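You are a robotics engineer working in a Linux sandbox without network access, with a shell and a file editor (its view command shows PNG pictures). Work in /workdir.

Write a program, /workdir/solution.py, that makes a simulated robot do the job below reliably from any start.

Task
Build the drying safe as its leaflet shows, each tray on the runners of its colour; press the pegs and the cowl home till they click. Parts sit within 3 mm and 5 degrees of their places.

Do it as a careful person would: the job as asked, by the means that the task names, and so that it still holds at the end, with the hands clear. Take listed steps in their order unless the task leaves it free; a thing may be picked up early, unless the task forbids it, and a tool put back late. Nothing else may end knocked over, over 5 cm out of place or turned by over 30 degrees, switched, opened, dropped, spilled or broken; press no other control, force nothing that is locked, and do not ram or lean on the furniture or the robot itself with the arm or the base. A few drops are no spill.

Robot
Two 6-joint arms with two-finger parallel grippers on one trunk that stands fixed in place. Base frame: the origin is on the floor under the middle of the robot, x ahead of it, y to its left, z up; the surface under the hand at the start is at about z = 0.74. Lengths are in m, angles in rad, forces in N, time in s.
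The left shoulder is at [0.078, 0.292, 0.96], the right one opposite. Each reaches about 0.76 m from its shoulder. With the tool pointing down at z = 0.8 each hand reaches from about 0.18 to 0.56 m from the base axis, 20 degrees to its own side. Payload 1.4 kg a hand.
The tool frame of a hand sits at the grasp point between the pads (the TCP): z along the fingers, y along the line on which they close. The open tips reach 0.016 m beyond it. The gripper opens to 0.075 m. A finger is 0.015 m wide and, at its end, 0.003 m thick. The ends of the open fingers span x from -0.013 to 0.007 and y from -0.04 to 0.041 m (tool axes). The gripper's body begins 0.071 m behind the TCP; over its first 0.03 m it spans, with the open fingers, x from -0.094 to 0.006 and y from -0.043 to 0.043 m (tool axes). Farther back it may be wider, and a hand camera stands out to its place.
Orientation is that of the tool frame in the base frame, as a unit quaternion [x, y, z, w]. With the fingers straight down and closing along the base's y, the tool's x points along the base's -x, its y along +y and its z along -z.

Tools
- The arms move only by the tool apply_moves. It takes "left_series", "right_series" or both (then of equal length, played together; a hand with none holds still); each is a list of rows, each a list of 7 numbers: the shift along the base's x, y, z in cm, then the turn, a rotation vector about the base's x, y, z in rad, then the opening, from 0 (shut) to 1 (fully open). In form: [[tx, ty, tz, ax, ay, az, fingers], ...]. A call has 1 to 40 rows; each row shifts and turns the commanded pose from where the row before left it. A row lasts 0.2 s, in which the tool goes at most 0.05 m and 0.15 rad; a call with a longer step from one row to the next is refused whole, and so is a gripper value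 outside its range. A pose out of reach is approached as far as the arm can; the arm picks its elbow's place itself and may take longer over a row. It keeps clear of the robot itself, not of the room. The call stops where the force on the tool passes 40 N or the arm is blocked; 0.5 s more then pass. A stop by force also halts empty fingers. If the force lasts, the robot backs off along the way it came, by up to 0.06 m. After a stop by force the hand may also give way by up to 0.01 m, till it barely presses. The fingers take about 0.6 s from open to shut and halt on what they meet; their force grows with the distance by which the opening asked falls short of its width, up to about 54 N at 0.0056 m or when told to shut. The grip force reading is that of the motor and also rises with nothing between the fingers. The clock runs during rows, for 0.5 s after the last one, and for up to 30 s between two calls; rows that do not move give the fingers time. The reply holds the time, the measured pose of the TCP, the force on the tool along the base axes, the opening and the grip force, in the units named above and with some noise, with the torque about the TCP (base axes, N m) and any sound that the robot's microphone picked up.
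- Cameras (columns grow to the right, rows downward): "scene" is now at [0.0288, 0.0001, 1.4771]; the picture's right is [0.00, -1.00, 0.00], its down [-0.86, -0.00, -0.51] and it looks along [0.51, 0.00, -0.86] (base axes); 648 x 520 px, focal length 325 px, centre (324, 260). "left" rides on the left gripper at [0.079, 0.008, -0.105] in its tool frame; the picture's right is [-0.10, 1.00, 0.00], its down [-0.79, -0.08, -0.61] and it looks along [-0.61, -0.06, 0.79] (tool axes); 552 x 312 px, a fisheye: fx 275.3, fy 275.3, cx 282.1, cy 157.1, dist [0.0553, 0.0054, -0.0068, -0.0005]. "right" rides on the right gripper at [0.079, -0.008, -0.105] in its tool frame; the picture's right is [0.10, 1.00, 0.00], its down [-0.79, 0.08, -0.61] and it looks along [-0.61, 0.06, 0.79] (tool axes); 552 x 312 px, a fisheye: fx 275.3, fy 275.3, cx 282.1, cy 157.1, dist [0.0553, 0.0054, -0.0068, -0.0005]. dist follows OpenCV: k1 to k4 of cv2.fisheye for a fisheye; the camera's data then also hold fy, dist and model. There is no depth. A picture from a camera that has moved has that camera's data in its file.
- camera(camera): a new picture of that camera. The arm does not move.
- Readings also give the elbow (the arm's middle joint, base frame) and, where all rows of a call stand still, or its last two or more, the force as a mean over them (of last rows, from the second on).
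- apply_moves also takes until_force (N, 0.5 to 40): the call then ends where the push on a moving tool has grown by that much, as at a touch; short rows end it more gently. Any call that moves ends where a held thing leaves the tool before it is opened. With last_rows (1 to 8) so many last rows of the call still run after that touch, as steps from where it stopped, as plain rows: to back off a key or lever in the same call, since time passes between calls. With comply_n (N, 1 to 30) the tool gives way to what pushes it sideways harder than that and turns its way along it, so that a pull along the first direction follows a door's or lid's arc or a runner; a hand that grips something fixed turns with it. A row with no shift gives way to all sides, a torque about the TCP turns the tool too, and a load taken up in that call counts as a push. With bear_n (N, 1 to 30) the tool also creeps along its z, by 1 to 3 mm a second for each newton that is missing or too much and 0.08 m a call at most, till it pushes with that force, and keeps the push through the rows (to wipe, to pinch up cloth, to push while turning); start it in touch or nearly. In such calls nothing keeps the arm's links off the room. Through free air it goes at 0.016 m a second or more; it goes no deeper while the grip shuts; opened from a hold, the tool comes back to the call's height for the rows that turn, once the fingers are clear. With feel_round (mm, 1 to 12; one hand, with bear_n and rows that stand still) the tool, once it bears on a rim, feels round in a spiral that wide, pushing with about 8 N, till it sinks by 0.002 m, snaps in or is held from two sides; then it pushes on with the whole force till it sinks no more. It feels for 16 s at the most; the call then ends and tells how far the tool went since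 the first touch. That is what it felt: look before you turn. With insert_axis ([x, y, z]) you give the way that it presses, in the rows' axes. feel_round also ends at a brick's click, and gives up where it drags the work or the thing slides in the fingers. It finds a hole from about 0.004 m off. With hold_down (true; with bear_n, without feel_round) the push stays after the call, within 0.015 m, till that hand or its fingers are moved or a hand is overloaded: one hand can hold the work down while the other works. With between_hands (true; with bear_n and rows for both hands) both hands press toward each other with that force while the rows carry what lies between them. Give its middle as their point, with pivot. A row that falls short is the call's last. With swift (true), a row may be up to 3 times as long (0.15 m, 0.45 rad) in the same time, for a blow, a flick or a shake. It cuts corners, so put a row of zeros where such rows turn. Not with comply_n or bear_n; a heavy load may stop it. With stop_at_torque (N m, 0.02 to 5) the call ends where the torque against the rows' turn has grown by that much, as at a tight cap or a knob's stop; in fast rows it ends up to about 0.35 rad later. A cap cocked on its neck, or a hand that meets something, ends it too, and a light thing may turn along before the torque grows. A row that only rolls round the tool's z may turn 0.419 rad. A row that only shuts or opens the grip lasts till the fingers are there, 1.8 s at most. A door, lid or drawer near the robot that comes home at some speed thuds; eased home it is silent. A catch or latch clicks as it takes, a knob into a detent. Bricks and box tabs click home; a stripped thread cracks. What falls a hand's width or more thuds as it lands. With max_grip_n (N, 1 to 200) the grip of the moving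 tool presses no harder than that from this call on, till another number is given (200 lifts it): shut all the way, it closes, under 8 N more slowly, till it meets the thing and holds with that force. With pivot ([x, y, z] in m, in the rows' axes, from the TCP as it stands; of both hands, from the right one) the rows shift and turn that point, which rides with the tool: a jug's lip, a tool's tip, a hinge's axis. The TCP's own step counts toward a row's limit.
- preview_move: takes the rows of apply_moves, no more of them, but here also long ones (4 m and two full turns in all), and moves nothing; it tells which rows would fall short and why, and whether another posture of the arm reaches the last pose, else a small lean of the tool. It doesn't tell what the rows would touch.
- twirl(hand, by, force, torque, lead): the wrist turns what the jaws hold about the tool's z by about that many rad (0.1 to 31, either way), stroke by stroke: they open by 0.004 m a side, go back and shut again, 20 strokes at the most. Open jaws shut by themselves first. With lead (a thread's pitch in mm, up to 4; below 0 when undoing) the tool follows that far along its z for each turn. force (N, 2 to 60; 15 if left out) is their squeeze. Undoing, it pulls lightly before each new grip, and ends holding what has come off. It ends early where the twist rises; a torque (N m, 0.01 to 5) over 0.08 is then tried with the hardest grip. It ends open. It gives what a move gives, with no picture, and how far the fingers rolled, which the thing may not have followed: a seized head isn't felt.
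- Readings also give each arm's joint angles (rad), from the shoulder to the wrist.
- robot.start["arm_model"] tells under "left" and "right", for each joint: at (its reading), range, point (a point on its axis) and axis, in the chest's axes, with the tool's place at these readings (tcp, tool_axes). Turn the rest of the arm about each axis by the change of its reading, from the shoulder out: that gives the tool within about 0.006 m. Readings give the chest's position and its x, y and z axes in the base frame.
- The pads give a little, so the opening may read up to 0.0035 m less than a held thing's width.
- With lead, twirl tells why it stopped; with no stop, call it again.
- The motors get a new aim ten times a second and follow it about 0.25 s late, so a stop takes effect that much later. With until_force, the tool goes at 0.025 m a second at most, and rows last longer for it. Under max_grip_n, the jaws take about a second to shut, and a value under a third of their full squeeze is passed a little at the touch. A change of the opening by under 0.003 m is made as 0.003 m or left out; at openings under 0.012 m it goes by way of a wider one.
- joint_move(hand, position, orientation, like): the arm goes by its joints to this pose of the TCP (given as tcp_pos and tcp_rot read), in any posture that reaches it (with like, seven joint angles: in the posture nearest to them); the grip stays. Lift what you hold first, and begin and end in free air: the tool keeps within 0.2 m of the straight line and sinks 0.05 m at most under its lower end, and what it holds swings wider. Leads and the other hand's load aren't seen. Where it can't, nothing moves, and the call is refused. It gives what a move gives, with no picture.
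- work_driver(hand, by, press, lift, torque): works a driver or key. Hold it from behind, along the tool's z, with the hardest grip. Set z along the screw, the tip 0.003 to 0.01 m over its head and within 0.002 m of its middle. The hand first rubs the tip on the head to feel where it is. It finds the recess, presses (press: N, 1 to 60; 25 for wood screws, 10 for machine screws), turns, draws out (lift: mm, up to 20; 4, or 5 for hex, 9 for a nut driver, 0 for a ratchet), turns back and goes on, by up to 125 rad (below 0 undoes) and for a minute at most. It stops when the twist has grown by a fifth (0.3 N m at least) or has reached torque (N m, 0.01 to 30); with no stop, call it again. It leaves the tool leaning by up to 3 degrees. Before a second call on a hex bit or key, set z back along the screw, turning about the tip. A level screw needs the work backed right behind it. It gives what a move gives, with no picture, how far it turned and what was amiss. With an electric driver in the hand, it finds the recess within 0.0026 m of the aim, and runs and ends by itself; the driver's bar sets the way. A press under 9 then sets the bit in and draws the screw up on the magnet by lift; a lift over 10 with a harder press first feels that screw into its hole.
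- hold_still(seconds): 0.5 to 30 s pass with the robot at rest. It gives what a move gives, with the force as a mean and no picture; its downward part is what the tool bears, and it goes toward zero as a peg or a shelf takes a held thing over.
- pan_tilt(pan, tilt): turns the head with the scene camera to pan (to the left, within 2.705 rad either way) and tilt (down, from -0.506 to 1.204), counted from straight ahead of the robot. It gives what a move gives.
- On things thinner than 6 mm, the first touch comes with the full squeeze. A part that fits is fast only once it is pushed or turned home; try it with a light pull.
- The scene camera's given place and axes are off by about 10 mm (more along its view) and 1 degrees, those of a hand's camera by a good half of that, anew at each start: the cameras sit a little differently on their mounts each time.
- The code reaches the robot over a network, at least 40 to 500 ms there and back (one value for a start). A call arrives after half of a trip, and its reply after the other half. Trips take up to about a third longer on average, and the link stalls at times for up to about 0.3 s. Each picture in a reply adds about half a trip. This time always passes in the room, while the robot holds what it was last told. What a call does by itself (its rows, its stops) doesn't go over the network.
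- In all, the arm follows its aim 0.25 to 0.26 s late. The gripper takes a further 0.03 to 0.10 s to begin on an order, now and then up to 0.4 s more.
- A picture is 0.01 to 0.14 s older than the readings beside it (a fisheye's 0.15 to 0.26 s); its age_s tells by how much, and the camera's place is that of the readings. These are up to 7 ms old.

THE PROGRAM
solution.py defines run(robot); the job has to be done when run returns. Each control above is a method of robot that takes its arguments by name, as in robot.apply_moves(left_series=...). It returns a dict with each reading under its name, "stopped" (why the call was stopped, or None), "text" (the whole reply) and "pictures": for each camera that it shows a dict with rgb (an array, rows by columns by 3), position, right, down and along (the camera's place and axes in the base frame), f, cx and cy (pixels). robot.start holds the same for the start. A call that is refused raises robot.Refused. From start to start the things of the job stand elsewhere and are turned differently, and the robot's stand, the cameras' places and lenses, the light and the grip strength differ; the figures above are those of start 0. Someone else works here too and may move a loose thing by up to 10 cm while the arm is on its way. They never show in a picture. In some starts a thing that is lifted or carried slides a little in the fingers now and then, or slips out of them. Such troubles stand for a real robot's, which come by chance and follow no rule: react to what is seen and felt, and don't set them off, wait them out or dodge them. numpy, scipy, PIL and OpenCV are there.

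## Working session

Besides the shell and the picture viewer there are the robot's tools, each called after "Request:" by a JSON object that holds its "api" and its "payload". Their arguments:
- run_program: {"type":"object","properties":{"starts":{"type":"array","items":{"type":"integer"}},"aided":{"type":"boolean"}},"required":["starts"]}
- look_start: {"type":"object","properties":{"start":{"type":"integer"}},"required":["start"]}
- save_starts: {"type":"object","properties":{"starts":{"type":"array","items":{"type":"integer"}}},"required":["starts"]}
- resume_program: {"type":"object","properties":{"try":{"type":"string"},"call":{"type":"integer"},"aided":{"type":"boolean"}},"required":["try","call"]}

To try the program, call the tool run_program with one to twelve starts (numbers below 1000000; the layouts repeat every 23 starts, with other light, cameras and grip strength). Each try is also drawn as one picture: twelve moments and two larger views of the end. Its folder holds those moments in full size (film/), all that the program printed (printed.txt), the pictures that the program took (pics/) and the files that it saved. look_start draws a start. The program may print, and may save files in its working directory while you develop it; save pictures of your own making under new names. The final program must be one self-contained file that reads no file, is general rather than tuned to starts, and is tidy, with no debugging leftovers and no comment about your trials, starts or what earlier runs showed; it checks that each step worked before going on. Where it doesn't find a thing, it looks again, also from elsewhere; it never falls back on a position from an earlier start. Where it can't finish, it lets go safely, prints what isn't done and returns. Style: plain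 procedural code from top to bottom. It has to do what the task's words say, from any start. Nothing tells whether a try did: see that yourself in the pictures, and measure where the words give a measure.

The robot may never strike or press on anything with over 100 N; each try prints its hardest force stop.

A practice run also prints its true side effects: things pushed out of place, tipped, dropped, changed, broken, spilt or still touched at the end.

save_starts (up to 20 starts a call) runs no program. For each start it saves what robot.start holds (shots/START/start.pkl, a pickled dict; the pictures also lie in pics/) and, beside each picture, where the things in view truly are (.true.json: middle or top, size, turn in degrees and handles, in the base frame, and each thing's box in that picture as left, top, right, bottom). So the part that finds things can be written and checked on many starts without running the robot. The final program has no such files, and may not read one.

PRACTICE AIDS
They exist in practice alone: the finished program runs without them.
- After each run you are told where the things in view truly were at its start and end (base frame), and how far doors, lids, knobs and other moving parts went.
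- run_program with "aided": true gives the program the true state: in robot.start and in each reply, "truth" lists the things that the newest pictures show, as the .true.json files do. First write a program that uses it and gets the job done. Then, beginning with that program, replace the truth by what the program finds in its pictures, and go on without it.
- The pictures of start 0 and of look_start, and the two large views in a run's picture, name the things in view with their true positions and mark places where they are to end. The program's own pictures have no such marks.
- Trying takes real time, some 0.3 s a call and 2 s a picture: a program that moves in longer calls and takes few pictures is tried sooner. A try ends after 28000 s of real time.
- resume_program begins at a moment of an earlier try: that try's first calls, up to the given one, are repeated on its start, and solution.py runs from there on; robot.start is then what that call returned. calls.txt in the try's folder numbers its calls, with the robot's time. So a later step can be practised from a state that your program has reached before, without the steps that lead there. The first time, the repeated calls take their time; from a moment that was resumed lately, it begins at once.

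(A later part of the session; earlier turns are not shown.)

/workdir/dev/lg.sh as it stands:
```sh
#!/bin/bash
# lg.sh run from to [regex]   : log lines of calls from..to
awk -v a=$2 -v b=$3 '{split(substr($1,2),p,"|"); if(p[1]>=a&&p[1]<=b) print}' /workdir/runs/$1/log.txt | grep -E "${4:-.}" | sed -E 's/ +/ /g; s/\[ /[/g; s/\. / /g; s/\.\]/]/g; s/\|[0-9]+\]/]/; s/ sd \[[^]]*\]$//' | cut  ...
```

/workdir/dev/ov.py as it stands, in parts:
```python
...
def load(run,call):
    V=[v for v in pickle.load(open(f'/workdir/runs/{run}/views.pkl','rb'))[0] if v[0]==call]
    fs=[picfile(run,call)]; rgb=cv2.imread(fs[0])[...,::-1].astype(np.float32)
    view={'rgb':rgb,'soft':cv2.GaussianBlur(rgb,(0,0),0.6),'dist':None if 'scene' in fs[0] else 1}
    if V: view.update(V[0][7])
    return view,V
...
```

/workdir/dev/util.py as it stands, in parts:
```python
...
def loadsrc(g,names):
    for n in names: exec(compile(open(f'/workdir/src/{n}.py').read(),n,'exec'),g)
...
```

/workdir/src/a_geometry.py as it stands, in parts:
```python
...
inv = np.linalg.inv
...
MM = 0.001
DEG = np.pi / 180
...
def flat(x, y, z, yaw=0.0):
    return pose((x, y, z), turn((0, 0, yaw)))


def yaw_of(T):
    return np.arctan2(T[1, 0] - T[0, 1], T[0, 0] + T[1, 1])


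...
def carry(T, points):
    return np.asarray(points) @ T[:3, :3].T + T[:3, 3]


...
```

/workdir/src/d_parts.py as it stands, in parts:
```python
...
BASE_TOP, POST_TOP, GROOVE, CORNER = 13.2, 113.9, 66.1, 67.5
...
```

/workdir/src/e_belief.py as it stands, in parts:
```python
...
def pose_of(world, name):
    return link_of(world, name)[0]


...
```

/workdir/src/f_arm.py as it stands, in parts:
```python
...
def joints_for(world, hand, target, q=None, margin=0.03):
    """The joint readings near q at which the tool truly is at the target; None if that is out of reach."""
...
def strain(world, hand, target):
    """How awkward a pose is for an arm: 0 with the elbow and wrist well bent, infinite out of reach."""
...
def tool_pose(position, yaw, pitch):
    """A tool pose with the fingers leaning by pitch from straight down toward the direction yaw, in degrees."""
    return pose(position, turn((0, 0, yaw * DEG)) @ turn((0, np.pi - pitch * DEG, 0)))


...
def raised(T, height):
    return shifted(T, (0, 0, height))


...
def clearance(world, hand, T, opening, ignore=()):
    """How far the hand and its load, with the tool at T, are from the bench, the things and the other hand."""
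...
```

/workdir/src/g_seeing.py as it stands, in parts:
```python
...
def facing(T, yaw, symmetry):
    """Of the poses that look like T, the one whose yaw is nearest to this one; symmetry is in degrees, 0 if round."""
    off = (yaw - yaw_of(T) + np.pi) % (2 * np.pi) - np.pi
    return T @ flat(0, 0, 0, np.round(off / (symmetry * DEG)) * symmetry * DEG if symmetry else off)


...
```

Request:
{"api": "run_program", "payload": {"starts": [3,4,5,6]}}

```text
start 3: the program ran to its end; ended at 354 s after 230 calls; force stops 0; side effects: none; picture: runs/018_start3/film.png
truly, at the start (base frame, m): mesh screen middle [0.561, -0.213, 0.799], turned -8.0 degrees; mesh screen middle [0.555, -0.249, 0.799], turned -8.0 degrees; mesh screen middle [0.55, -0.284, 0.799], turned -8.0 degrees; mesh screen middle [0.545, -0.32, 0.799], turned -8.0 degrees; root drying tray middle [0.551, 0.146, 0.751], turned -115.0 degrees; leaf drying tray middle [0.346, 0.312, 0.751], turned -96.0 degrees; flower drying tray middle [0.336, 0.067, 0.751], turned -84.0 degrees; safe roof middle [0.37, -0.238, 0.757], turned -96.0 degrees; roof peg middle [0.465, 0.326, 0.76], turned -89.0 degrees; roof peg middle [0.466, 0.278, 0.76], turned -89.0 degrees; vent cowl middle [0.695, 0.27, 0.755], turned -71.0 degrees; peg block middle [0.465, 0.302, 0.751], turned -89.0 degrees; top board middle [0.537, -0.62, 0.76], turned 0.0 degrees; screen stand middle [0.553, -0.266, 0.758], turned -98.0 degrees; hopper lid middle [0.412, 0.515, 0.749], turned -90.0 degrees; corrugated card middle [0.537, -0.706, 0.756], turned 0.0 degrees
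truly, at the end (base frame, m): mesh screen middle [0.527, 0.016, 0.804], turned 0.0 degrees; mesh screen middle [0.526, -0.116, 0.803], turned 0.0 degrees; mesh screen middle [0.55, -0.284, 0.799], turned -9.0 degrees; mesh screen middle [0.545, -0.32, 0.799], turned -9.0 degrees; root drying tray middle [0.528, -0.05, 0.775], turned -90.0 degrees; leaf drying tray middle [0.527, -0.051, 0.805], turned -90.0 degrees; flower drying tray middle [0.527, -0.05, 0.835], turned -90.0 degrees; safe roof middle [0.37, -0.238, 0.757], turned -96.0 degrees; vent cowl middle [0.695, 0.27, 0.755], turned -71.0 degrees; screen stand middle [0.553, -0.267, 0.758], turned -99.0 degrees; drying safe leaflet middle [0.744, -0.167, 0.873], turned -88.0 degrees; peg block middle [0.465, 0.302, 0.751], turned -89.0 degrees; top board middle [0.537, -0.62, 0.76], turned 0.0 degrees
Not done: back screen

start 4: the program ran to its end; ended at 388 s after 233 calls; force stops 0; side effects: none; picture: runs/018_start4/film.png
truly, at the start (base frame, m): mesh screen middle [0.554, -0.227, 0.799], turned -13.0 degrees; mesh screen middle [0.546, -0.262, 0.799], turned -13.0 degrees; mesh screen middle [0.538, -0.297, 0.799], turned -13.0 degrees; mesh screen middle [0.529, -0.332, 0.799], turned -13.0 degrees; root drying tray middle [0.501, 0.134, 0.751], turned -86.0 degrees; leaf drying tray middle [0.354, 0.299, 0.751], turned -100.0 degrees; flower drying tray middle [0.358, 0.128, 0.751], turned -86.0 degrees; safe roof middle [0.361, -0.275, 0.757], turned -81.0 degrees; roof peg middle [0.472, 0.334, 0.76], turned -58.0 degrees; roof peg middle [0.498, 0.293, 0.76], turned -58.0 degrees; vent cowl middle [0.663, 0.225, 0.755], turned -123.0 degrees; hopper lid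 middle [0.412, 0.515, 0.749], turned -90.0 degrees; mill crank middle [0.346, 0.613, 0.753], turned -82.0 degrees; ring burr middle [0.462, 0.595, 0.748], turned -90.0 degrees; spacer ring middle [0.512, 0.505, 0.744], turned -90.0 degrees; peg block middle [0.485, 0.314, 0.751], turned -58.0 degrees
truly, at the end (base frame, m): mesh screen middle [0.526, 0.016, 0.803], turned 0.0 degrees; mesh screen middle [0.527, -0.116, 0.803], turned 0.0 degrees; mesh screen middle [0.537, -0.298, 0.799], turned -13.0 degrees; mesh screen middle [0.529, -0.333, 0.799], turned -13.0 degrees; root drying tray middle [0.528, -0.051, 0.775], turned -90.0 degrees; leaf drying tray middle [0.528, -0.05, 0.805], turned -90.0 degrees; flower drying tray middle [0.528, -0.051, 0.835], turned -90.0 degrees; safe roof middle [0.361, -0.275, 0.757], turned -81.0 degrees; roof peg middle [0.498, 0.293, 0.76], turned -58.0 degrees; vent cowl middle [0.663, 0.225, 0.755], turned -123.0 degrees; screen stand middle [0.542, -0.28, 0.758], turned -103.0 degrees; drying safe leaflet middle [0.777, -0.088, 0.873], turned -77.0 degrees; top board middle [0.537, -0.62, 0.76], turned 0.0 degrees; peg block middle [0.485, 0.314, 0.751], turned -58.0 degrees
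Not done: back screen

start 5: the program ran to its end; ended at 721 s after 454 calls; force stops 0; side effects: none; picture: runs/018_start5/film.png
truly, at the start (base frame, m): mesh screen middle [0.54, -0.192, 0.799], turned 2.0 degrees; mesh screen middle [0.542, -0.228, 0.799], turned 2.0 degrees; mesh screen middle [0.543, -0.264, 0.799], turned 2.0 degrees; mesh screen middle [0.544, -0.3, 0.799], turned 2.0 degrees; root drying tray middle [0.537, 0.136, 0.751], turned -96.0 degrees; leaf drying tray middle [0.379, 0.266, 0.751], turned -96.0 degrees; flower drying tray middle [0.346, 0.066, 0.751], turned -83.0 degrees; safe roof middle [0.364, -0.276, 0.757], turned -105.0 degrees; roof peg middle [0.493, 0.341, 0.76], turned -93.0 degrees; roof peg middle [0.491, 0.293, 0.76], turned -93.0 degrees; vent cowl middle [0.652, 0.263, 0.755], turned -104.0 degrees; hopper lid middle [0.412, 0.515, 0.749], turned -90.0 degrees; mill crank middle [0.347, 0.613, 0.753], turned -82.0 degrees; ring burr middle [0.462, 0.595, 0.748], turned -90.0 degrees; spacer ring middle [0.512, 0.505, 0.744], turned -90.0 degrees; peg block middle [0.492, 0.317, 0.751], turned -93.0 degrees
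truly, at the end (base frame, m): mesh screen middle [0.527, -0.116, 0.804], turned 0.0 degrees; mesh screen middle [0.461, -0.05, 0.803], turned 90.0 degrees; root drying tray middle [0.526, -0.05, 0.775], turned -90.0 degrees; leaf drying tray middle [0.527, -0.049, 0.805], turned -90.0 degrees; flower drying tray middle [0.528, -0.051, 0.835], turned -90.0 degrees; safe roof middle [0.526, -0.049, 0.871], turned -90.0 degrees; roof peg middle [0.459, -0.118, 0.86], turned -129.0 degrees; roof peg middle [0.594, 0.017, 0.86], turned -109.0 degrees; vent cowl middle [0.526, -0.049, 0.893], turned -125.0 degrees; hopper lid middle [0.412, 0.515, 0.749], turned -90.0 degrees; peg block middle [0.492, 0.319, 0.751], turned -92.0 degrees; spacer ring middle [0.512, 0.505, 0.744], turned -90.0 degrees; screen stand middle [0.542, -0.246, 0.758], turned -88.0 degrees; mill crank middle [0.347, 0.613, 0.753], turned -82.0 degrees; ring burr middle [0.462, 0.595, 0.748], turned -90.0 degrees; burr spindle middle [0.572, 0.585, 0.794], turned -90.0 degrees

start 6: the program ran to its end; ended at 871 s after 513 calls; force stops 0; side effects: none; picture: runs/018_start6/film.png
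truly, at the start (base frame, m): mesh screen middle [0.542, -0.272, 0.799], turned 13.0 degrees; mesh screen middle [0.55, -0.307, 0.799], turned 13.0 degrees; mesh screen middle [0.558, -0.342, 0.799], turned 13.0 degrees; mesh screen middle [0.566, -0.378, 0.799], turned 13.0 degrees; root drying tray middle [0.546, 0.155, 0.751], turned -82.0 degrees; leaf drying tray middle [0.373, 0.33, 0.751], turned -103.0 degrees; flower drying tray middle [0.35, 0.158, 0.751], turned -74.0 degrees; safe roof middle [0.382, -0.237, 0.757], turned -90.0 degrees; roof peg middle [0.504, 0.312, 0.76], turned -93.0 degrees; roof peg middle [0.502, 0.264, 0.76], turned -93.0 degrees; vent cowl middle [0.62, 0.282, 0.755], turned -65.0 degrees; hopper lid middle [0.412, 0.515, 0.749], turned -90.0 degrees; mill crank middle [0.347, 0.613, 0.753], turned -82.0 degrees; ring burr middle [0.462, 0.595, 0.748], turned -90.0 degrees; spacer ring middle [0.512, 0.505, 0.744], turned -90.0 degrees; screen stand middle [0.554, -0.325, 0.758], turned -77.0 degrees
truly, at the end (base frame, m): mesh screen middle [0.527, -0.116, 0.804], turned 0.0 degrees; mesh screen middle [0.461, -0.049, 0.804], turned 90.0 degrees; root drying tray middle [0.528, -0.05, 0.775], turned -90.0 degrees; leaf drying tray middle [0.528, -0.049, 0.805], turned -90.0 degrees; flower drying tray middle [0.528, -0.049, 0.835], turned -90.0 degrees; safe roof middle [0.527, -0.051, 0.871], turned -90.0 degrees; roof peg middle [0.46, -0.118, 0.86], turned -129.0 degrees; roof peg middle [0.595, 0.017, 0.86], turned -103.0 degrees; vent cowl middle [0.527, -0.051, 0.893], turned -86.0 degrees; hopper lid middle [0.412, 0.515, 0.749], turned -90.0 degrees; peg block middle [0.503, 0.288, 0.751], turned -93.0 degrees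; screen stand middle [0.554, -0.325, 0.758], turned -78.0 degrees; mill crank middle [0.347, 0.613, 0.753], turned -82.0 degrees; spacer ring middle [0.512, 0.505, 0.744], turned -90.0 degrees; ring burr middle [0.462, 0.595, 0.748], turned -90.0 degrees; burr spindle middle [0.572, 0.585, 0.794], turned -90.0 degrees
```

```bash
cd /workdir; grep -n "STEP" runs/018_start3/log.txt; dev/lg.sh 018_start3 205 231; dev/lg.sh 018_start4 215 235
```

```text
1:[1|1]  #### STEP survey real 1s cpu 1s
35:[26|44]  #### STEP root tray real 28s cpu 6s
106:[62|97]  #### STEP leaf tray real 67s cpu 11s
179:[100|158]  #### STEP flower tray real 110s cpu 16s
262:[140|220]  #### STEP left screen real 159s cpu 22s
342:[184|286]  #### STEP right screen real 211s cpu 27s
412:[220|342]  #### STEP back screen real 255s cpu 31s
[205] move r [521 -117 950] by [2.1 0.9 -14.3] err [0.5 0 0 -0.1 0.1 0 ] F [-0.3 -0.4 0.6] op4.9
[206] see l frame OK q0.67 chi7 [-0.4 0.6 0 0 0 0 ]
[206] see l 2 screen OK q0.62 chi3 [0.1 0.5 -0.2 0.2 0.2 0.1]
[207] see r frame OK q0.61 chi3 [-0.5 -0.3 0.2 -0 -0.2 -0.1]
[207] see r 2 screen OK q0.61 chi1 [0 1.9 0 0.1 0 1.7]
[207] =observe True 2 screen [0.4 -65.7 117.7 0 0.2 0 ]
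[208] move r [521 -117 950] by [-0.7 -0.4 0.1] err [1.3 0.6 -0.7 0.1 -0 0 ] F [0.7 0.5 -1.2] op4.9
[209] move r [521 -117 950] by [-1.3 -0.6 0.8] err [-0.6 0.2 -3.5 -0 0.3 0.1] F [1.5 0.3 0 ] op4.9
[210] move r [521 -117 950] by [0.6 -0.2 3.5] err [0.3 -0.2 -0.2 -0.1 0 -0 ] F [-0.2 0.5 -0.3] op4.9
[211] see l frame OK q0.66 chi2 [-0.2 0.3 0.1 0 0 0 ]
[211] see l 2 screen OK q0.59 chi2 [-0.2 -0.2 -0.5 0.1 0.2 0.1]
[212] see r frame OK q0.60 chi6 [-0.8 -0.1 0.4 0.2 -0.1 0.1]
[212] see r 2 screen OK q0.55 chi1 [0 2.3 0 -0 0 2.2]
[212] =observe True 2 screen [-0.1 -66.4 117.3 -0.1 0.1 -0 ]
[212] =align True [-0.1 -0.3 -0.6 -0.1 0.1 -0 ] 1.0
[213] move r [521 -117 941] by [-0 0.1 -9.4] err [0.7 -0.1 0.6 -0 -0.2 -0.1] F [0.2 0 1.2] op4.9
[213] =advance 0.6 [1 -0.2 0.6 -0 -0.2 -0.1]
[214] see l frame OK q0.66 chi1 [-0 0.1 0.1 -0 -0 -0 ]
[214] see l 2 screen OK q0.69 chi3 [0.8 -0.1 0.5 0.1 0 0.2]
[215] see r frame OK q0.56 chi4 [-0.2 -0.4 0.4 0.2 0 0 ]
[215] see r 2 screen OK q0.62 chi2 [0 7.9 0 0.2 0 7.5]
[215] =observe True 2 screen [1 -65.8 109.1 0 -0.2 -0 ]
[215] =lower_in True
[216] move r [521 -118 895] by [-1 -0.3 -45.9] err [0.7 0.6 1 0.2 -0.3 0 ] F [1.2 -0.8 0.6] op4.9
[216] =advance 1.0 [1.1 0.7 1 0.1 -0.4 0.1]
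[217] move r [521 -118 848] by [-0.8 -0.6 -47.9] err [1.1 0.4 0.9 0.1 -0.3 -0.2] F [0.6 0.8 0 ] op4.9
[217] =advance 0.9 [1.5 0.4 0.8 0.1 -0.3 -0.2]
[217] let_go right 2 screen
[217] set_grip right 0.013000000000000001
[219] move r [522 -117 884] by [0.2 0 35 ] err [2.5 1 0.2 -0.1 -0.1 0 ] F [1.4 0.7 0.6] op13.0
[220] see l frame OK q0.67 chi3 [-0.1 0.2 0.1 -0 0 0 ]
[220] see l 2 screen OK q0.67 chi2 [-0.9 -2 1 -1.9 0.2 -0.4]
[220] =observe True 2 screen [-0.2 -66.4 13.7 -0.3 0 -0.1]
[220] #### STEP back screen real 255s cpu 31s
[220] find stand
[221] move r [471 -264 881] by [-53.8 -148 -3.3] err [2.1 0.7 3.3 -0.2 -0.5 -0.3] F [0.4 1.4 0.1] op13.0
[222] see r stand OK q0.54 chi1 [0.1 -0.7 -0.4 0.1 0.1 -0 ]
[222] =find True
[222] plan right 3 screen None
[222] find stand
[223] move r [471 -265 881] by [-1.9 -1.3 -3.4] err [-1.6 -0.7 -2.7 -0.4 0.5 -0.4] F [0.3 -0.1 -0.2] op13.0
[224] see r stand OK q0.57 chi2 [0.2 -0.3 -0.2 0.1 0.1 0 ]
[224] =find True
[224] plan right 3 screen None
[224] find stand
[225] move r [471 -265 881] by [1.8 0.3 2.7] err [-0.4 0.1 0.2 -0.1 -0.1 -0 ] F [0.3 -0.4 0.1] op13.0
[226] see r stand OK q0.54 chi1 [-0 0.1 0.1 -0 0.1 -0 ]
[226] =find True
[226] plan right 3 screen None
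[226] find stand
[227] move r [471 -265 881] by [0.5 0 -0.1] err [-1.2 -0.1 -0.4 -0.1 0 -0 ] F [-0.8 0.4 0.2] op13.0
[228] see r stand OK q0.53 chi1 [0 0.2 -0.3 0 0.1 0.1]
[228] =find True
[228] plan right 3 screen None
[228] find stand
[229] move r [471 -265 881] by [1.2 0.1 0.3] err [-1.2 0 -0.6 -0.1 0.1 -0 ] F [0.1 1 0.7] op13.0
[230] see r stand OK q0.54 chi3 [0.2 0.3 -0.1 0 -0 0 ]
[230] =find True
[230] plan right 3 screen None
[230] END ['survey', 'root tray', 'leaf tray', 'flower tray', 'left screen', 'right screen'] real 265s cpu 34s
[215] see r frame OK q0.62 chi1 [0.4 0.1 -0.2 0.1 -0.1 0.1]
[215] see r 2 screen OK q0.55 chi2 [0 -0.1 0 -0.1 0 0 ]
[215] =observe True 2 screen [-0.9 -65.8 115.8 -0.1 0.2 0 ]
[215] =align True [-0.9 0.3 -2.1 -0.1 0.2 0 ] 1.2
[216] move r [523 -120 936] by [0.5 -0.4 -8 ] err [-0.3 -0.6 -0.1 -0.2 0.2 0.1] F [1.1 0.3 0.6] op5.0
[216] =advance -0.2 [-0.5 -1 -0.2 -0.2 0.2 0.1]
[217] see l frame OK q0.67 chi1 [-0.1 0.2 0.1 0 -0 -0 ]
[217] see l 2 screen OK q0.62 chi3 [0.4 -0.2 0.4 -0.3 -0.2 0 ]
[218] see r frame OK q0.60 chi2 [0.3 -0.3 0.2 -0.2 -0.2 -0.2]
[218] see r 2 screen OK q0.54 chi1 [0 -0.1 0 -0 0 -0.1]
[218] =observe True 2 screen [-0.3 -66.9 108 -0.2 0.1 0.1]
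[218] =lower_in True
[219] move r [522 -120 891] by [0.1 0.8 -45 ] err [-0.4 0.5 0.7 -0.1 0 0.1] F [-1 0.5 0 ] op5.0
[219] =advance 0.5 [-0.4 0 0.5 -0.1 0 0.1]
[220] move r [522 -120 844] by [0.3 -0 -47.7] err [0.4 0.7 -0 -0.1 -0 0.1] F [0.2 0.4 -0.8] op5.0
[220] =advance -0.1 [0.5 0.3 -0.1 -0.1 -0 0.1]
[220] let_go right 2 screen
[220] set_grip right 0.013000000000000001
[222] move r [523 -119 879] by [0.1 -0.1 35.2] err [-1 -0.3 -2.1 -0.1 -0 0 ] F [0.3 1.1 -0.1] op13.0
[223] see l frame OK q0.67 chi5 [0.1 0.2 0 -0 -0 0 ]
[223] see l 2 screen OK q0.69 chi2 [-0.5 -1 0.5 -0.3 0.5 -1.1]
[223] =observe True 2 screen [-0.1 -66.8 13.7 0 0.3 -0.5]
[223] #### STEP back screen real 276s cpu 31s
[223] find stand
[224] move r [461 -275 877] by [-61.1 -155.9 0.5] err [1.4 0.8 3.6 -0.5 -0.5 0 ] F [-1.3 0.3 1.3] op13.0
[225] see r stand OK q0.55 chi1 [-0 -0.8 -0 0 -0.1 -0.1]
[225] =find True
[225] plan right 3 screen None
[225] find stand
[226] move r [461 -276 877] by [-1.6 -1.3 -3.5] err [-0.5 0.1 -1.9 -0.2 0.3 -0 ] F [-0.4 1.2 0.5] op13.0
[227] see r stand OK q0.57 chi2 [0.1 -0.5 -0 -0 0.1 -0.1]
[227] =find True
[227] plan right 3 screen None
[227] find stand
[228] move r [461 -276 877] by [0.5 -0.4 1.9] err [-0.2 -0.2 -1 -0.2 0.3 -0.1] F [-0.4 0.4 -0.6] op13.0
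[229] see r stand OK q0.56 chi3 [0.1 -0.4 0.3 0 -0.1 -0.1]
[229] =find True
[229] plan right 3 screen None
[229] find stand
[230] move r [461 -276 877] by [0.2 -0 1.1] err [-0 0 -0.6 0.1 0.2 -0 ] F [0.4 -0.2 0.1] op13.0
[231] see r stand OK q0.56 chi0 [-0 0.1 0.1 0 -0.1 0 ]
[231] =find True
[231] plan right 3 screen None
[231] find stand
[232] move r [461 -276 877] by [-0 0.1 0.5] err [-0.1 0.6 -0.3 0.1 0.1 0.1] F [1 0.4 0 ] op13.0
[233] see r stand OK q0.55 chi7 [-0.3 0.7 -0.1 0 -0.1 0.1]
[233] =find True
[233] plan right 3 screen None
[233] END ['survey', 'root tray', 'leaf tray', 'flower tray', 'left screen', 'right screen'] real 286s cpu 34s
```

View /workdir/runs/018_start5/film.png

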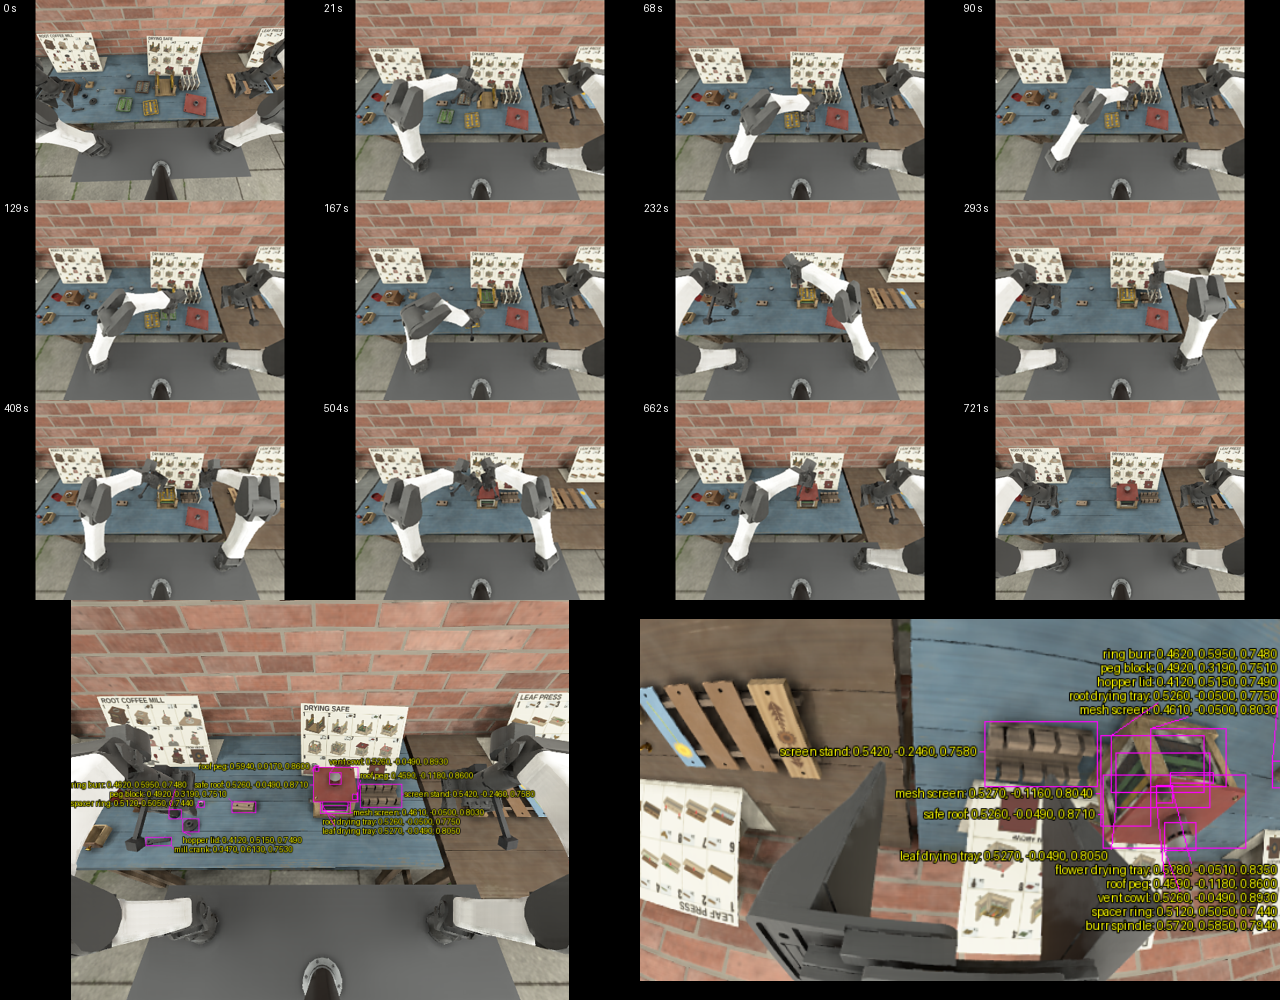

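```bash
cd /workdir/dev; cat util.py | head -40; cat > t16.py <<'EOF'
from util import *
G=globals(); loadsrc(G,['a_geometry','c_edges','d_parts','e_belief','f_arm','g_seeing','h_job'])
np.set_printoptions(precision=2,suppress=True,linewidth=200)
for run in sys.argv[1:]:
    world,_=pickle.load(open(f'/workdir/runs/{run}/ck_back_screen.pkl','rb'))
    name='3. screen'; hand='right'
    seat=flat(GROOVE*MM,0,BASE_TOP*MM,90*DEG); entry=raised(seat,(POST_TOP-BASE_TOP+18)*MM); site=pose_of(world,'frame')
    T=pose_of(world,name); T=facing(T,0,180); print(run,T[:3,3],yaw_of(T)/DEG, site[:3,3], world['arms'][hand]['low'],world['arms'][hand]['high'], world['values']['right joints'][:6])
    for pitch in (60,65,70,75,79,83,87):
        for pt in ((-8,0,96),(-25,0,96),(-40,0,96)):
            grip=tool_pose(np.array(pt)*MM,0,pitch); take=T@grip
            needed=[site@entry@grip,site@raised(seat,.022)@grip,site@seat@grip,take,raised(take,.05)]
            qs=[joints_for(world,hand,x,margin=0.05) for x in needed]
            print(pitch,pt[0],[round(float(strain(world,hand,x)),2) for x in needed],round(clearance(world,hand,take,.022,[name,'stand'])*1e3,1),qs[0],qs[3])
EOF
OMP_NUM_THREADS=1 python t16.py 018_start3 018_start4
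```

```text
import pickle, glob, json, sys, os, time
import numpy as np, cv2
np.set_printoptions(precision=2,suppress=True,linewidth=170)
def loadsrc(g,names):
    for n in names: exec(compile(open(f'/workdir/src/{n}.py').read(),n,'exec'),g)
def oldlog(run):
    """views of early exploration logs with the readings before them"""
    L=pickle.load(open(f'/workdir/runs/{run}/log.pkl','rb')); out=[]; last=None
    for l in L:
        if l[0]=='go': last=l[-1]
        else: out.append((l[1],l[2]['pictures'][l[1]],last,l[2].get('truth')))
    return out
def overlay(G,view,items,scale=2,crop=None,rot=True):
    im=cv2.resize(view['rgb'].clip(0,255).astype(np.uint8),None,fx=scale,fy=scale,interpolation=cv2.INTER_CUBIC)
    cols=[(255,0,255),(0,255,255),(255,0,0),(0,255,0),(0,0,255),(255,128,0)]
    allp=[]
    for k,(part,T) in enumerate(items):
        p,a=G['seen_edges'](view,part,T,[it for j,it in enumerate(items) if j!=k])
        if len(p)==0: continue
        px=(G['project'](view,G['carry'](T,p))+0.5)*scale-0.5; allp.append(px)
        for u,v in px: cv2.circle(im,(int(round(u*16)),int(round(v*16))),int(4*scale),cols[k%6],-1,cv2.LINE_AA,4)
    if crop and allp:
        allp=np.vstack(allp if crop=='all' else allp[:1]); lo=np.maximum(allp.min(0)-12*scale,0).astype(int); hi=(allp.max(0)+12*scale).astype(int); im=im[lo[1]:hi[1],lo[0]:hi[0]]
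    if rot and view['dist'] is not None: im=im[::-1,::-1]
    return np.ascontiguousarray(im)
def sheet(ims,cols,out,size=None,labels=None):
    if size: ims=[cv2.resize(i,None,fx=min(size[0]/i.shape[1],size[1]/i.shape[0]),fy=min(size[0]/i.shape[1],size[1]/i.shape[0]),interpolation=cv2.INTER_AREA) for i in ims]
    w=max(i.shape[1] for i in ims);h=max(i.shape[0] for i in ims)
    W=np.zeros((h*((len(ims)+cols-1)//cols),w*cols,3),np.uint8)
    for k,i in enumerate(ims):
        if i.ndim==2: i=np.dstack([i]*3)
        W[(k//cols)*h:(k//cols)*h+i.shape[0],(k%cols)*w:(k%cols)*w+i.shape[1]]=i
        if labels: cv2.putText(W,str(labels[k]),((k%cols)*w+3,(k//cols)*h+14),0,0.5,(255,0,255),1)
    cv2.imwrite(out,W[...,::-1])
018_start3 [ 0.55 -0.29  0.75] -9.084671402502908 [ 0.53 -0.06  0.74] [-2.58 -1.54  0.03 -1.54  0.03 -2.06] [3.02 2.06 3.05 1.54 3.11 2.06] [-0.01 -0.01 -0.01 -0.01 -0.01  0.03]
60 -8 [inf, inf, 0.4, 0.0, 0.0] 7.3 None [ 0.1   0.48  2.19 -0.55  1.8   0.09]
60 -25 [inf, inf, 0.4, 0.0, 0.0] 7.3 None [ 0.12  0.43  2.27 -0.58  1.81  0.1 ]
60 -40 [inf, inf, 0.4, 0.0, 0.0] 7.9 None [ 0.13  0.39  2.33 -0.6   1.82  0.1 ]
65 -8 [inf, 0.32, 0.25, 0.0, 0.0] 5.1 None [ 0.11  0.5   2.26 -0.73  1.82  0.08]
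65 -25 [inf, 0.33, 0.27, 0.0, 0.0] 5.1 None [ 0.12  0.46  2.34 -0.76  1.83  0.08]
65 -40 [inf, 0.36, 0.29, 0.0, 0.0] 6.8 None [ 0.13  0.42  2.4  -0.79  1.84  0.09]
70 -8 [inf, 0.17, 0.13, 0.0, 0.0] 3.4 None [ 0.12  0.54  2.32 -0.91  1.83  0.06]
70 -25 [inf, 0.2, 0.16, 0.0, 0.0] 3.4 None [ 0.13  0.5   2.39 -0.95  1.84  0.06]
70 -40 [inf, 0.24, 0.19, 0.0, 0.0] 6.0 None [ 0.14  0.47  2.46 -0.98  1.85  0.07]
75 -8 [0.37, 0.04, 0.02, 0.0, 0.0] 1.3 [ 0.18  1.09  0.58  0.88  0.32 -0.99] [ 0.12  0.59  2.36 -1.1   1.84  0.04]
75 -25 [inf, 0.08, 0.05, 0.0, 0.0] 2.6 None [ 0.14  0.56  2.44 -1.14  1.86  0.04]
75 -40 [inf, 0.12, 0.09, 0.0, 0.0] -0.6 None [ 0.15  0.53  2.5  -1.17  1.87  0.04]
79 -8 [0.19, 0.05, 0.05, 0.0, 0.0] -1.3 [ 0.17  1.01  0.81  0.62  0.26 -0.87] [ 0.13  0.64  2.39 -1.25  1.85  0.02]
79 -25 [0.29, 0.09, 0.09, 0.01, 0.0] -5.4 [ 0.14  1.04  0.74  0.75  0.24 -0.97] [ 0.14  0.62  2.46 -1.29  1.86  0.02]
79 -40 [0.41, 0.14, 0.12, 0.09, 0.0] -7.5 [ 0.11  1.07  0.65  0.9   0.23 -1.07] [ 0.15  0.6   2.52 -1.33  1.88  0.03]
83 -8 [0.15, 0.15, 0.15, 0.22, 0.0] -3.0 [ 0.16  0.95  1.    0.27  0.21 -0.67] [ 0.13  0.7   2.4  -1.39  1.86  0.  ]
83 -25 [0.2, 0.2, 0.2, 0.32, 0.0] -4.7 [ 0.13  0.96  0.96  0.41  0.18 -0.78] [ 0.15  0.68  2.47 -1.44  1.87  0.  ]
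83 -40 [0.3, 0.24, 0.24, inf, 0.0] -11.2 [ 0.1   0.99  0.89  0.58  0.17 -0.9 ] None
87 -8 [0.23, 0.23, 0.23, inf, 0.12] -3.0 [ 0.16  0.93  1.18 -0.2   0.17 -0.35] None
87 -25 [0.29, 0.29, 0.29, inf, 0.21] -0.5 [ 0.12  0.92  1.17 -0.11  0.14 -0.43] None
87 -40 [0.34, 0.34, 0.34, inf, 0.28] -12.4 [ 0.1   0.92  1.15  0.01  0.12 -0.53] None
018_start4 [ 0.54 -0.3   0.75] -13.592208731412356 [ 0.53 -0.06  0.74] [-2.58 -1.54  0.03 -1.54  0.03 -2.06] [3.02 2.06 3.05 1.54 3.11 2.06] [-0.   -0.02  0.02 -0.05  0.01 -0.01]
60 -8 [inf, inf, inf, 0.0, 0.0] 7.3 None [ 0.08  0.48  2.2  -0.51  1.83  0.17]
60 -25 [inf, inf, inf, 0.0, 0.0] 7.3 None [ 0.1   0.43  2.27 -0.54  1.84  0.18]
60 -40 [inf, inf, inf, 0.0, 0.0] 7.9 None [ 0.11  0.4   2.34 -0.56  1.86  0.19]
65 -8 [inf, inf, 0.36, 0.0, 0.0] 5.1 None [ 0.09  0.5   2.27 -0.69  1.85  0.15]
65 -25 [inf, inf, 0.38, 0.0, 0.0] 5.1 None [ 0.11  0.46  2.34 -0.72  1.87  0.16]
65 -40 [inf, inf, 0.42, 0.0, 0.0] 6.8 None [ 0.12  0.43  2.4  -0.74  1.88  0.16]
70 -8 [inf, 0.27, 0.23, 0.0, 0.0] 3.4 None [ 0.1   0.54  2.33 -0.87  1.87  0.13]
70 -25 [inf, 0.31, 0.26, 0.0, 0.0] 3.4 None [ 0.12  0.51  2.4  -0.91  1.89  0.13]
70 -40 [inf, 0.36, 0.3, 0.0, 0.0] 6.0 None [ 0.13  0.48  2.46 -0.93  1.9   0.14]
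75 -8 [inf, 0.13, 0.1, 0.0, 0.0] 1.3 None [ 0.11  0.6   2.37 -1.06  1.89  0.1 ]
75 -25 [inf, 0.19, 0.16, 0.0, 0.0] 1.2 None [ 0.12  0.57  2.44 -1.1   1.91  0.1 ]
75 -40 [inf, 0.27, 0.24, 0.0, 0.0] -2.5 None [ 0.14  0.54  2.5  -1.13  1.92  0.11]
79 -8 [0.35, 0.12, 0.11, 0.0, 0.0] -1.3 [ 0.16  1.06  0.71  0.73  0.23 -0.86] [ 0.11  0.65  2.39 -1.22  1.9   0.08]
79 -25 [0.47, 0.2, 0.18, 0.0, 0.0] -5.4 [ 0.12  1.1   0.62  0.88  0.21 -0.97] [ 0.13  0.63  2.46 -1.26  1.92  0.08]
79 -40 [inf, 0.29, 0.27, 0.02, 0.0] -8.2 None [ 0.15  0.61  2.52 -1.3   1.93  0.08]
83 -8 [0.24, 0.22, 0.22, 0.16, 0.0] -3.0 [ 0.15  0.99  0.93  0.37  0.18 -0.66] [ 0.12  0.72  2.41 -1.37  1.91  0.05]
83 -25 [0.35, 0.26, 0.26, 0.26, 0.0] -7.8 [ 0.12  1.01  0.87  0.53  0.15 -0.78] [ 0.14  0.7   2.48 -1.42  1.93  0.05]
83 -40 [0.47, 0.3, 0.3, 0.35, 0.0] -9.9 [ 0.09  1.05  0.78  0.72  0.14 -0.91] [ 0.15  0.68  2.53 -1.46  1.94  0.06]
87 -8 [0.3, 0.3, 0.3, inf, 0.07] -3.0 [ 0.14  0.96  1.12 -0.13  0.14 -0.33] None
87 -25 [0.36, 0.36, 0.36, inf, 0.15] -2.1 [ 0.11  0.96  1.11 -0.02  0.11 -0.41] None
87 -40 [inf, inf, inf, inf, 0.22] -10.1 None None
```

```bash
cd /workdir/dev; cat > t16.py <<'EOF'
from util import *
G=globals(); loadsrc(G,['a_geometry','c_edges','d_parts','e_belief','f_arm','g_seeing','h_job'])
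np.set_printoptions(precision=2,suppress=True,linewidth=200)
for run in sys.argv[1:]:
    world,_=pickle.load(open(f'/workdir/runs/{run}/ck_back_screen.pkl','rb'))
    name='3. screen'; hand='right'
    seat=flat(GROOVE*MM,0,BASE_TOP*MM,90*DEG); entry=raised(seat,(POST_TOP-BASE_TOP+18)*MM); site=pose_of(world,'frame')
    T=pose_of(world,name); T=facing(T,0,180); print(run,T[:3,3]*1e3,yaw_of(T)/DEG, pose_of(world,'roof')[:3,3]*1e3)
    allt=list(world['things'])+['left']
    for pitch in (75,79,83):
        for pt in ((0,0,96),(-8,0,96),(-8,0,101),(-25,0,96),(-25,0,101)):
            grip=tool_pose(np.array(pt)*MM,0,pitch); take=T@grip
            needed=[site@entry@grip,site@raised(entry,-.010)@grip,site@raised(seat,.022)@grip,take]
            c={o:round(clearance(world,hand,take,.022,[x for x in allt if x!=o])*1e3,1) for o in allt}
            print(pitch,pt,[round(float(strain(world,hand,x)),2) for x in needed],{k:float(v) for k,v in c.items() if v<15})
EOF
OMP_NUM_THREADS=1 python t16.py 018_start3 018_start4; grep plan ../runs/018_start[56]/log.txt | cut -c1-150
```

```text
018_start3 [ 550.67 -293.33  750.02] -9.084671402502908 [ 372. -254.  740.]
75 (0, 0, 96) [0.34, 0.28, 0.03, 0.0] {'roof': 10.9, '3. screen': 7.7, '4. screen': 1.3}
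75 (-8, 0, 96) [0.37, 0.3, 0.04, 0.0] {'roof': 6.1, '3. screen': 8.0, '4. screen': 1.3}
75 (-8, 0, 101) [0.4, 0.33, 0.05, 0.0] {'roof': 11.0, '3. screen': 8.0, '4. screen': 4.8}
75 (-25, 0, 96) [inf, 0.37, 0.08, 0.0] {'roof': 2.6, '3. screen': 8.0, '4. screen': 3.0}
75 (-25, 0, 101) [inf, 0.41, 0.09, 0.0] {'roof': 6.6, '3. screen': 8.0, '4. screen': 4.8}
79 (0, 0, 96) [0.15, 0.12, 0.03, 0.0] {'roof': 14.1, '3. screen': 4.2, '4. screen': -1.3}
79 (-8, 0, 96) [0.19, 0.15, 0.05, 0.0] {'roof': 6.3, '3. screen': 8.0, '4. screen': -1.3}
79 (-8, 0, 101) [0.21, 0.17, 0.05, 0.0] {'roof': 6.3, '3. screen': 8.0, '4. screen': 3.1}
79 (-25, 0, 96) [0.29, 0.25, 0.09, 0.01] {'roof': -5.4, '3. screen': 8.0, '4. screen': 3.0}
79 (-25, 0, 101) [0.31, 0.27, 0.09, 0.0] {'roof': -0.4, '3. screen': 8.0, '4. screen': 3.4}
83 (0, 0, 96) [0.13, 0.13, 0.13, 0.17] {'frame': 14.6, 'roof': 6.8, 'flower tray': 14.6, 'leaf tray': 14.6, 'root tray': 14.6, 'stand': 14.6, '1. screen': 14.6, '2. screen': 14.6, '3. screen': 3.3, '4. screen': -3.0, 'block': 14.6, '1. peg': 14.6, '2. peg': 14.6, 'cowl': 14.6, 'left': 14.6}
83 (-8, 0, 96) [0.15, 0.15, 0.15, 0.22] {'frame': 14.6, 'roof': 6.8, 'flower tray': 14.6, 'leaf tray': 14.6, 'root tray': 14.6, 'stand': 14.6, '1. screen': 14.6, '2. screen': 14.6, '3. screen': 8.0, '4. screen': -3.0, 'block': 14.6, '1. peg': 14.6, '2. peg': 14.6, 'cowl': 14.6, 'left': 14.6}
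83 (-8, 0, 101) [0.15, 0.15, 0.15, 0.18] {'roof': 11.8, '3. screen': 8.0, '4. screen': 0.8}
83 (-25, 0, 96) [0.2, 0.2, 0.2, 0.32] {'frame': 14.6, 'roof': -4.7, 'flower tray': 14.6, 'leaf tray': 14.6, 'root tray': 14.6, 'stand': 14.6, '1. screen': 14.6, '2. screen': 14.6, '3. screen': 8.0, '4. screen': 3.0, 'block': 14.6, '1. peg': 14.6, '2. peg': 14.6, 'cowl': 14.6, 'left': 14.6}
83 (-25, 0, 101) [0.21, 0.2, 0.2, 0.28] {'roof': -4.7, '3. screen': 8.0, '4. screen': 3.0}
018_start4 [ 540.95 -304.9   750.02] -13.592208731412356 [ 363. -293.  740.]
75 (0, 0, 96) [inf, 0.4, 0.11, 0.0] {'roof': 9.0, '3. screen': 7.7, '4. screen': 1.3}
75 (-8, 0, 96) [inf, inf, 0.13, 0.0] {'roof': 5.0, '3. screen': 8.0, '4. screen': 1.3}
75 (-8, 0, 101) [inf, inf, 0.14, 0.0] {'roof': 10.0, '3. screen': 8.0, '4. screen': 4.8}
75 (-25, 0, 96) [inf, inf, 0.19, 0.0] {'roof': 1.2, '3. screen': 8.0, '4. screen': 3.0}
75 (-25, 0, 101) [inf, inf, 0.2, 0.0] {'roof': 6.1, '3. screen': 8.0, '4. screen': 4.8}
79 (0, 0, 96) [0.31, 0.27, 0.09, 0.0] {'roof': 10.1, '3. screen': 4.2, '4. screen': -1.3}
79 (-8, 0, 96) [0.35, 0.31, 0.12, 0.0] {'roof': 2.8, '3. screen': 8.0, '4. screen': -1.3}
79 (-8, 0, 101) [0.37, 0.33, 0.12, 0.0] {'roof': 4.0, '3. screen': 8.0, '4. screen': 3.1}
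79 (-25, 0, 96) [0.47, 0.42, 0.2, 0.0] {'roof': -5.4, '3. screen': 8.0, '4. screen': 3.0}
79 (-25, 0, 101) [0.5, 0.45, 0.21, 0.0] {'roof': -1.8, '3. screen': 8.0, '4. screen': 3.4}
83 (0, 0, 96) [0.2, 0.2, 0.2, 0.12] {'frame': 14.6, 'roof': 6.8, 'flower tray': 14.6, 'leaf tray': 14.6, 'root tray': 14.6, 'stand': 14.6, '1. screen': 14.6, '2. screen': 14.6, '3. screen': 3.3, '4. screen': -3.0, 'block': 14.6, '1. peg': 14.6, '2. peg': 14.6, 'cowl': 14.6, 'left': 14.6}
83 (-8, 0, 96) [0.24, 0.22, 0.22, 0.16] {'frame': 14.6, 'roof': 6.8, 'flower tray': 14.6, 'leaf tray': 14.6, 'root tray': 14.6, 'stand': 14.6, '1. screen': 14.6, '2. screen': 14.6, '3. screen': 8.0, '4. screen': -3.0, 'block': 14.6, '1. peg': 14.6, '2. peg': 14.6, 'cowl': 14.6, 'left': 14.6}
83 (-8, 0, 101) [0.26, 0.23, 0.22, 0.12] {'roof': 7.8, '3. screen': 8.0, '4. screen': 0.8}
83 (-25, 0, 96) [0.35, 0.32, 0.26, 0.26] {'frame': 14.6, 'roof': -7.8, 'flower tray': 14.6, 'leaf tray': 14.6, 'root tray': 14.6, 'stand': 14.6, '1. screen': 14.6, '2. screen': 14.6, '3. screen': 8.0, '4. screen': 3.0, 'block': 14.6, '1. peg': 14.6, '2. peg': 14.6, 'cowl': 14.6, 'left': 14.6}
83 (-25, 0, 101) [0.36, 0.33, 0.26, 0.22] {'roof': -6.3, '3. screen': 8.0, '4. screen': 3.0}
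../runs/018_start5/log.txt:[28|46]  plan left root tray (array([-8.,  0., 25.]), 'pitch', 32, 'yaw', 0)
../runs/018_start5/log.txt:[69|106]  plan left leaf tray (array([-8.,  0., 25.]), 'pitch', 32, 'yaw', 0)
../runs/018_start5/log.txt:[102|158]  plan left flower tray (array([-8.,  0., 25.]), 'pitch', 40, 'yaw', 0)
../runs/018_start5/log.txt:[138|207]  plan right 1. screen (array([-8.,  0., 96.]), 'pitch', 43, 'yaw', 0)
../runs/018_start5/log.txt:[185|275]  plan right 2. screen (array([-8.,  0., 96.]), 'pitch', 35, 'yaw', 0)
../runs/018_start5/log.txt:[229|337]  plan right 3. screen (array([-8.,  0., 96.]), 'pitch', 70, 'yaw', 0)
../runs/018_start5/log.txt:[271|404]  plan right 4. screen (array([-8.,  0., 96.]), 'pitch', 35, 'yaw', 0)
../runs/018_start5/log.txt:[318|476]  plan right roof (array([-6.8, -1.8, 27.5]), 'pitch', 30, 'yaw', 15)
../runs/018_start5/log.txt:[346|520]  plan left 1. peg (array([-9. ,  0. , 38.5]), 'pitch', 42, 'yaw', 0)
../runs/018_start5/log.txt:[379|578]  plan left 2. peg (array([-9. ,  0. , 38.5]), 'pitch', 42, 'yaw', 0)
../runs/018_start5/log.txt:[410|635]  plan left cowl (array([-6.,  0., 25.]), 'pitch', 42, 'yaw', 0)
../runs/018_start6/log.txt:[28|48]  plan left root tray (array([-8.,  0., 25.]), 'pitch', 40, 'yaw', 0)
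../runs/018_start6/log.txt:[65|110]  plan left leaf tray (array([-8.,  0., 25.]), 'pitch', 40, 'yaw', 0)
../runs/018_start6/log.txt:[111|184]  plan left flower tray (array([-8.,  0., 25.]), 'pitch', 40, 'yaw', 0)
../runs/018_start6/log.txt:[149|244]  plan right 1. screen (array([-8.,  0., 96.]), 'pitch', 43, 'yaw', 0)
../runs/018_start6/log.txt:[207|332]  plan right 2. screen (array([-8.,  0., 96.]), 'pitch', 35, 'yaw', 0)
../runs/018_start6/log.txt:[270|424]  plan right 3. screen (array([-25.,   0.,  96.]), 'pitch', 75, 'yaw', 0)
../runs/018_start6/log.txt:[306|491]  plan right 4. screen (array([-8.,  0., 96.]), 'pitch', 35, 'yaw', 0)
../runs/018_start6/log.txt:[349|563]  plan right roof (array([-6.8, -1.8, 27.5]), 'pitch', 30, 'yaw', 15)
../runs/018_start6/log.txt:[381|616]  plan left 1. peg (array([-9. ,  0. , 38.5]), 'pitch', 42, 'yaw', 0)
../runs/018_start6/log.txt:[414|681]  plan left 2. peg (array([-9. ,  0. , 38.5]), 'pitch', 42, 'yaw', 0)
../runs/018_start6/log.txt:[459|762]  plan left cowl (array([-6.,  0., 25.]), 'pitch', 42, 'yaw', 0)
```

```bash
cd /workdir/dev; cat > t17.py <<'EOF'
from util import *
G=globals(); loadsrc(G,['a_geometry'])
for s in range(23):
    th={}
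    for f in glob.glob(f'/workdir/shots/{s}/**/*.true.json',recursive=True)+glob.glob(f'/workdir/pics/*start{s}_*.true.json'):
        d=json.load(open(f)); d=d if isinstance(d,list) else d.get('things',d)
        for t in d: th.setdefault(t['name'],{})[tuple(t.get('middle') or t.get('top'))]=t
    if s==0: print(list(th)); print(list(th['safe roof'].values())[0])
    sc=sorted(th['mesh screen'],key=lambda p:-p[1]); yaw=list(th['mesh screen'].values())[0]['turn']*DEG if 'turn' in list(th['mesh screen'].values())[0] else 0
    roof=np.array(list(th['safe roof'])[0])
    print(s,len(sc),round(yaw/DEG),[tuple((carry(inv(flat(*p,yaw)),roof)[:2]*1e3).round().astype(int).tolist()) for p in sc[-2:]], sc[-1][:2], roof[:2])
EOF
ls ../shots/3 ../shots/3/* | head -20; python t17.py
```

```text
../shots/3/start.pkl

../shots/3:
pics
start.pkl

../shots/3/pics:
000_left.json
000_left.png
000_left.true.json
000_right.json
000_right.png
000_right.true.json
000_scene.json
000_scene.png
000_scene.true.jsonTraceback (most recent call last):
  File "/workdir/dev/t17.py", line 7, in <module>
    for t in d: th.setdefault(t['name'],{})[tuple(t.get('middle') or t.get('top'))]=t
                                            ~~~~~^^^^^^^^^^^^^^^^^^^^^^^^^^^^^^^^^
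TypeError: 'NoneType' object is not iterable
```

```bash
cd /workdir/dev; python -c "
import json;d=json.load(open('../shots/3/pics/000_scene.true.json'));print(str(d)[:700])"
```

```text
{'time_s': 0.0, 'things': [{'name': 'mesh screen', 'centre': [0.561, -0.213, 0.799], 'size': [0.118, 0.006, 0.099], 'yaw': -8.0, 'tilt': 0, 'foot_top_z': [0.75, 0.849], 'box': [398, 168, 411, 215]}, {'name': 'mesh screen', 'centre': [0.555, -0.249, 0.799], 'size': [0.118, 0.006, 0.099], 'yaw': -8.0, 'tilt': 0, 'foot_top_z': [0.75, 0.849], 'box': [409, 170, 423, 217]}, {'name': 'mesh screen', 'centre': [0.55, -0.284, 0.799], 'size': [0.118, 0.006, 0.099], 'yaw': -8.0, 'tilt': 0, 'foot_top_z': [0.75, 0.849], 'box': [420, 172, 434, 219]}, {'name': 'mesh screen', 'centre': [0.545, -0.32, 0.799], 'size': [0.118, 0.006, 0.099], 'yaw': -8.0, 'tilt': 0, 'foot_top_z': [0.75, 0.849], 'box': [430, 174,
```

```bash
cd /workdir/dev; sed -i "s/tuple(t.get('middle') or t.get('top'))/tuple(t.get('centre') or t.get('top') or (0,0,0))/; s/'turn'/'yaw'/g" t17.py; python t17.py
```

```text
['mesh screen', 'root drying tray', 'leaf drying tray', 'flower drying tray', 'safe roof', 'roof peg', 'vent cowl', 'peg block', 'top board', 'screen stand', 'corrugated card']
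{'name': 'safe roof', 'centre': [0.357, -0.304, 0.757], 'size': [0.16, 0.16, 0.034], 'yaw': -91.0, 'tilt': 0, 'foot_top_z': [0.74, 0.774], 'box': [-8, 59, 90, 149]}
0 4 17 [(-196, 52), (-196, 87)] (0.57, -0.33) [ 0.36 -0.3 ]
1 4 1 [(-179, 64), (-179, 100)] (0.54, -0.349) [ 0.36 -0.25]
2 4 16 [(-159, 74), (-159, 110)] (0.56, -0.32) [ 0.38 -0.26]
3 4 -8 [(-185, 21), (-185, 57)] (0.545, -0.32) [ 0.37 -0.24]
4 4 -13 [(-177, -18), (-177, 18)] (0.529, -0.332) [ 0.36 -0.28]
5 4 2 [(-179, -6), (-179, 30)] (0.544, -0.3) [ 0.36 -0.28]
6 4 13 [(-148, 142), (-148, 179)] (0.566, -0.378) [ 0.38 -0.24]
7 4 -25 [(-188, -9), (-188, 27)] (0.528, -0.368) [ 0.37 -0.26]
8 4 1 [(-182, 79), (-181, 115)] (0.555, -0.384) [ 0.37 -0.27]
9 4 2 [(-185, 95), (-185, 131)] (0.547, -0.376) [ 0.36 -0.25]
10 4 3 [(-183, 87), (-183, 123)] (0.547, -0.352) [ 0.36 -0.24]
11 4 13 [(-183, 134), (-183, 169)] (0.563, -0.356) [ 0.35 -0.23]
12 4 -1 [(-177, 30), (-176, 66)] (0.57, -0.374) [ 0.4 -0.3]
13 4 -32 [(-187, -53), (-188, -17)] (0.525, -0.32) [ 0.36 -0.23]
14 4 0 [(-169, 17), (-169, 53)] (0.527, -0.296) [ 0.36 -0.24]
15 4 9 [(-178, 44), (-178, 81)] (0.553, -0.36) [ 0.36 -0.31]
16 4 -3 [(-178, 50), (-178, 86)] (0.574, -0.365) [ 0.4  -0.27]
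17 4 1 [(-172, 114), (-172, 150)] (0.534, -0.346) [ 0.36 -0.2 ]
18 4 36 [(-148, 153), (-148, 189)] (0.593, -0.352) [ 0.36 -0.29]
19 4 -14 [(-198, -37), (-198, -1)] (0.549, -0.316) [ 0.36 -0.27]
20 4 -23 [(-208, 0), (-209, 36)] (0.534, -0.348) [ 0.36 -0.23]
21 4 11 [(-185, 115), (-185, 152)] (0.567, -0.368) [ 0.36 -0.25]
22 4 -6 [(-188, 61), (-188, 97)] (0.539, -0.363) [ 0.36 -0.25]
```

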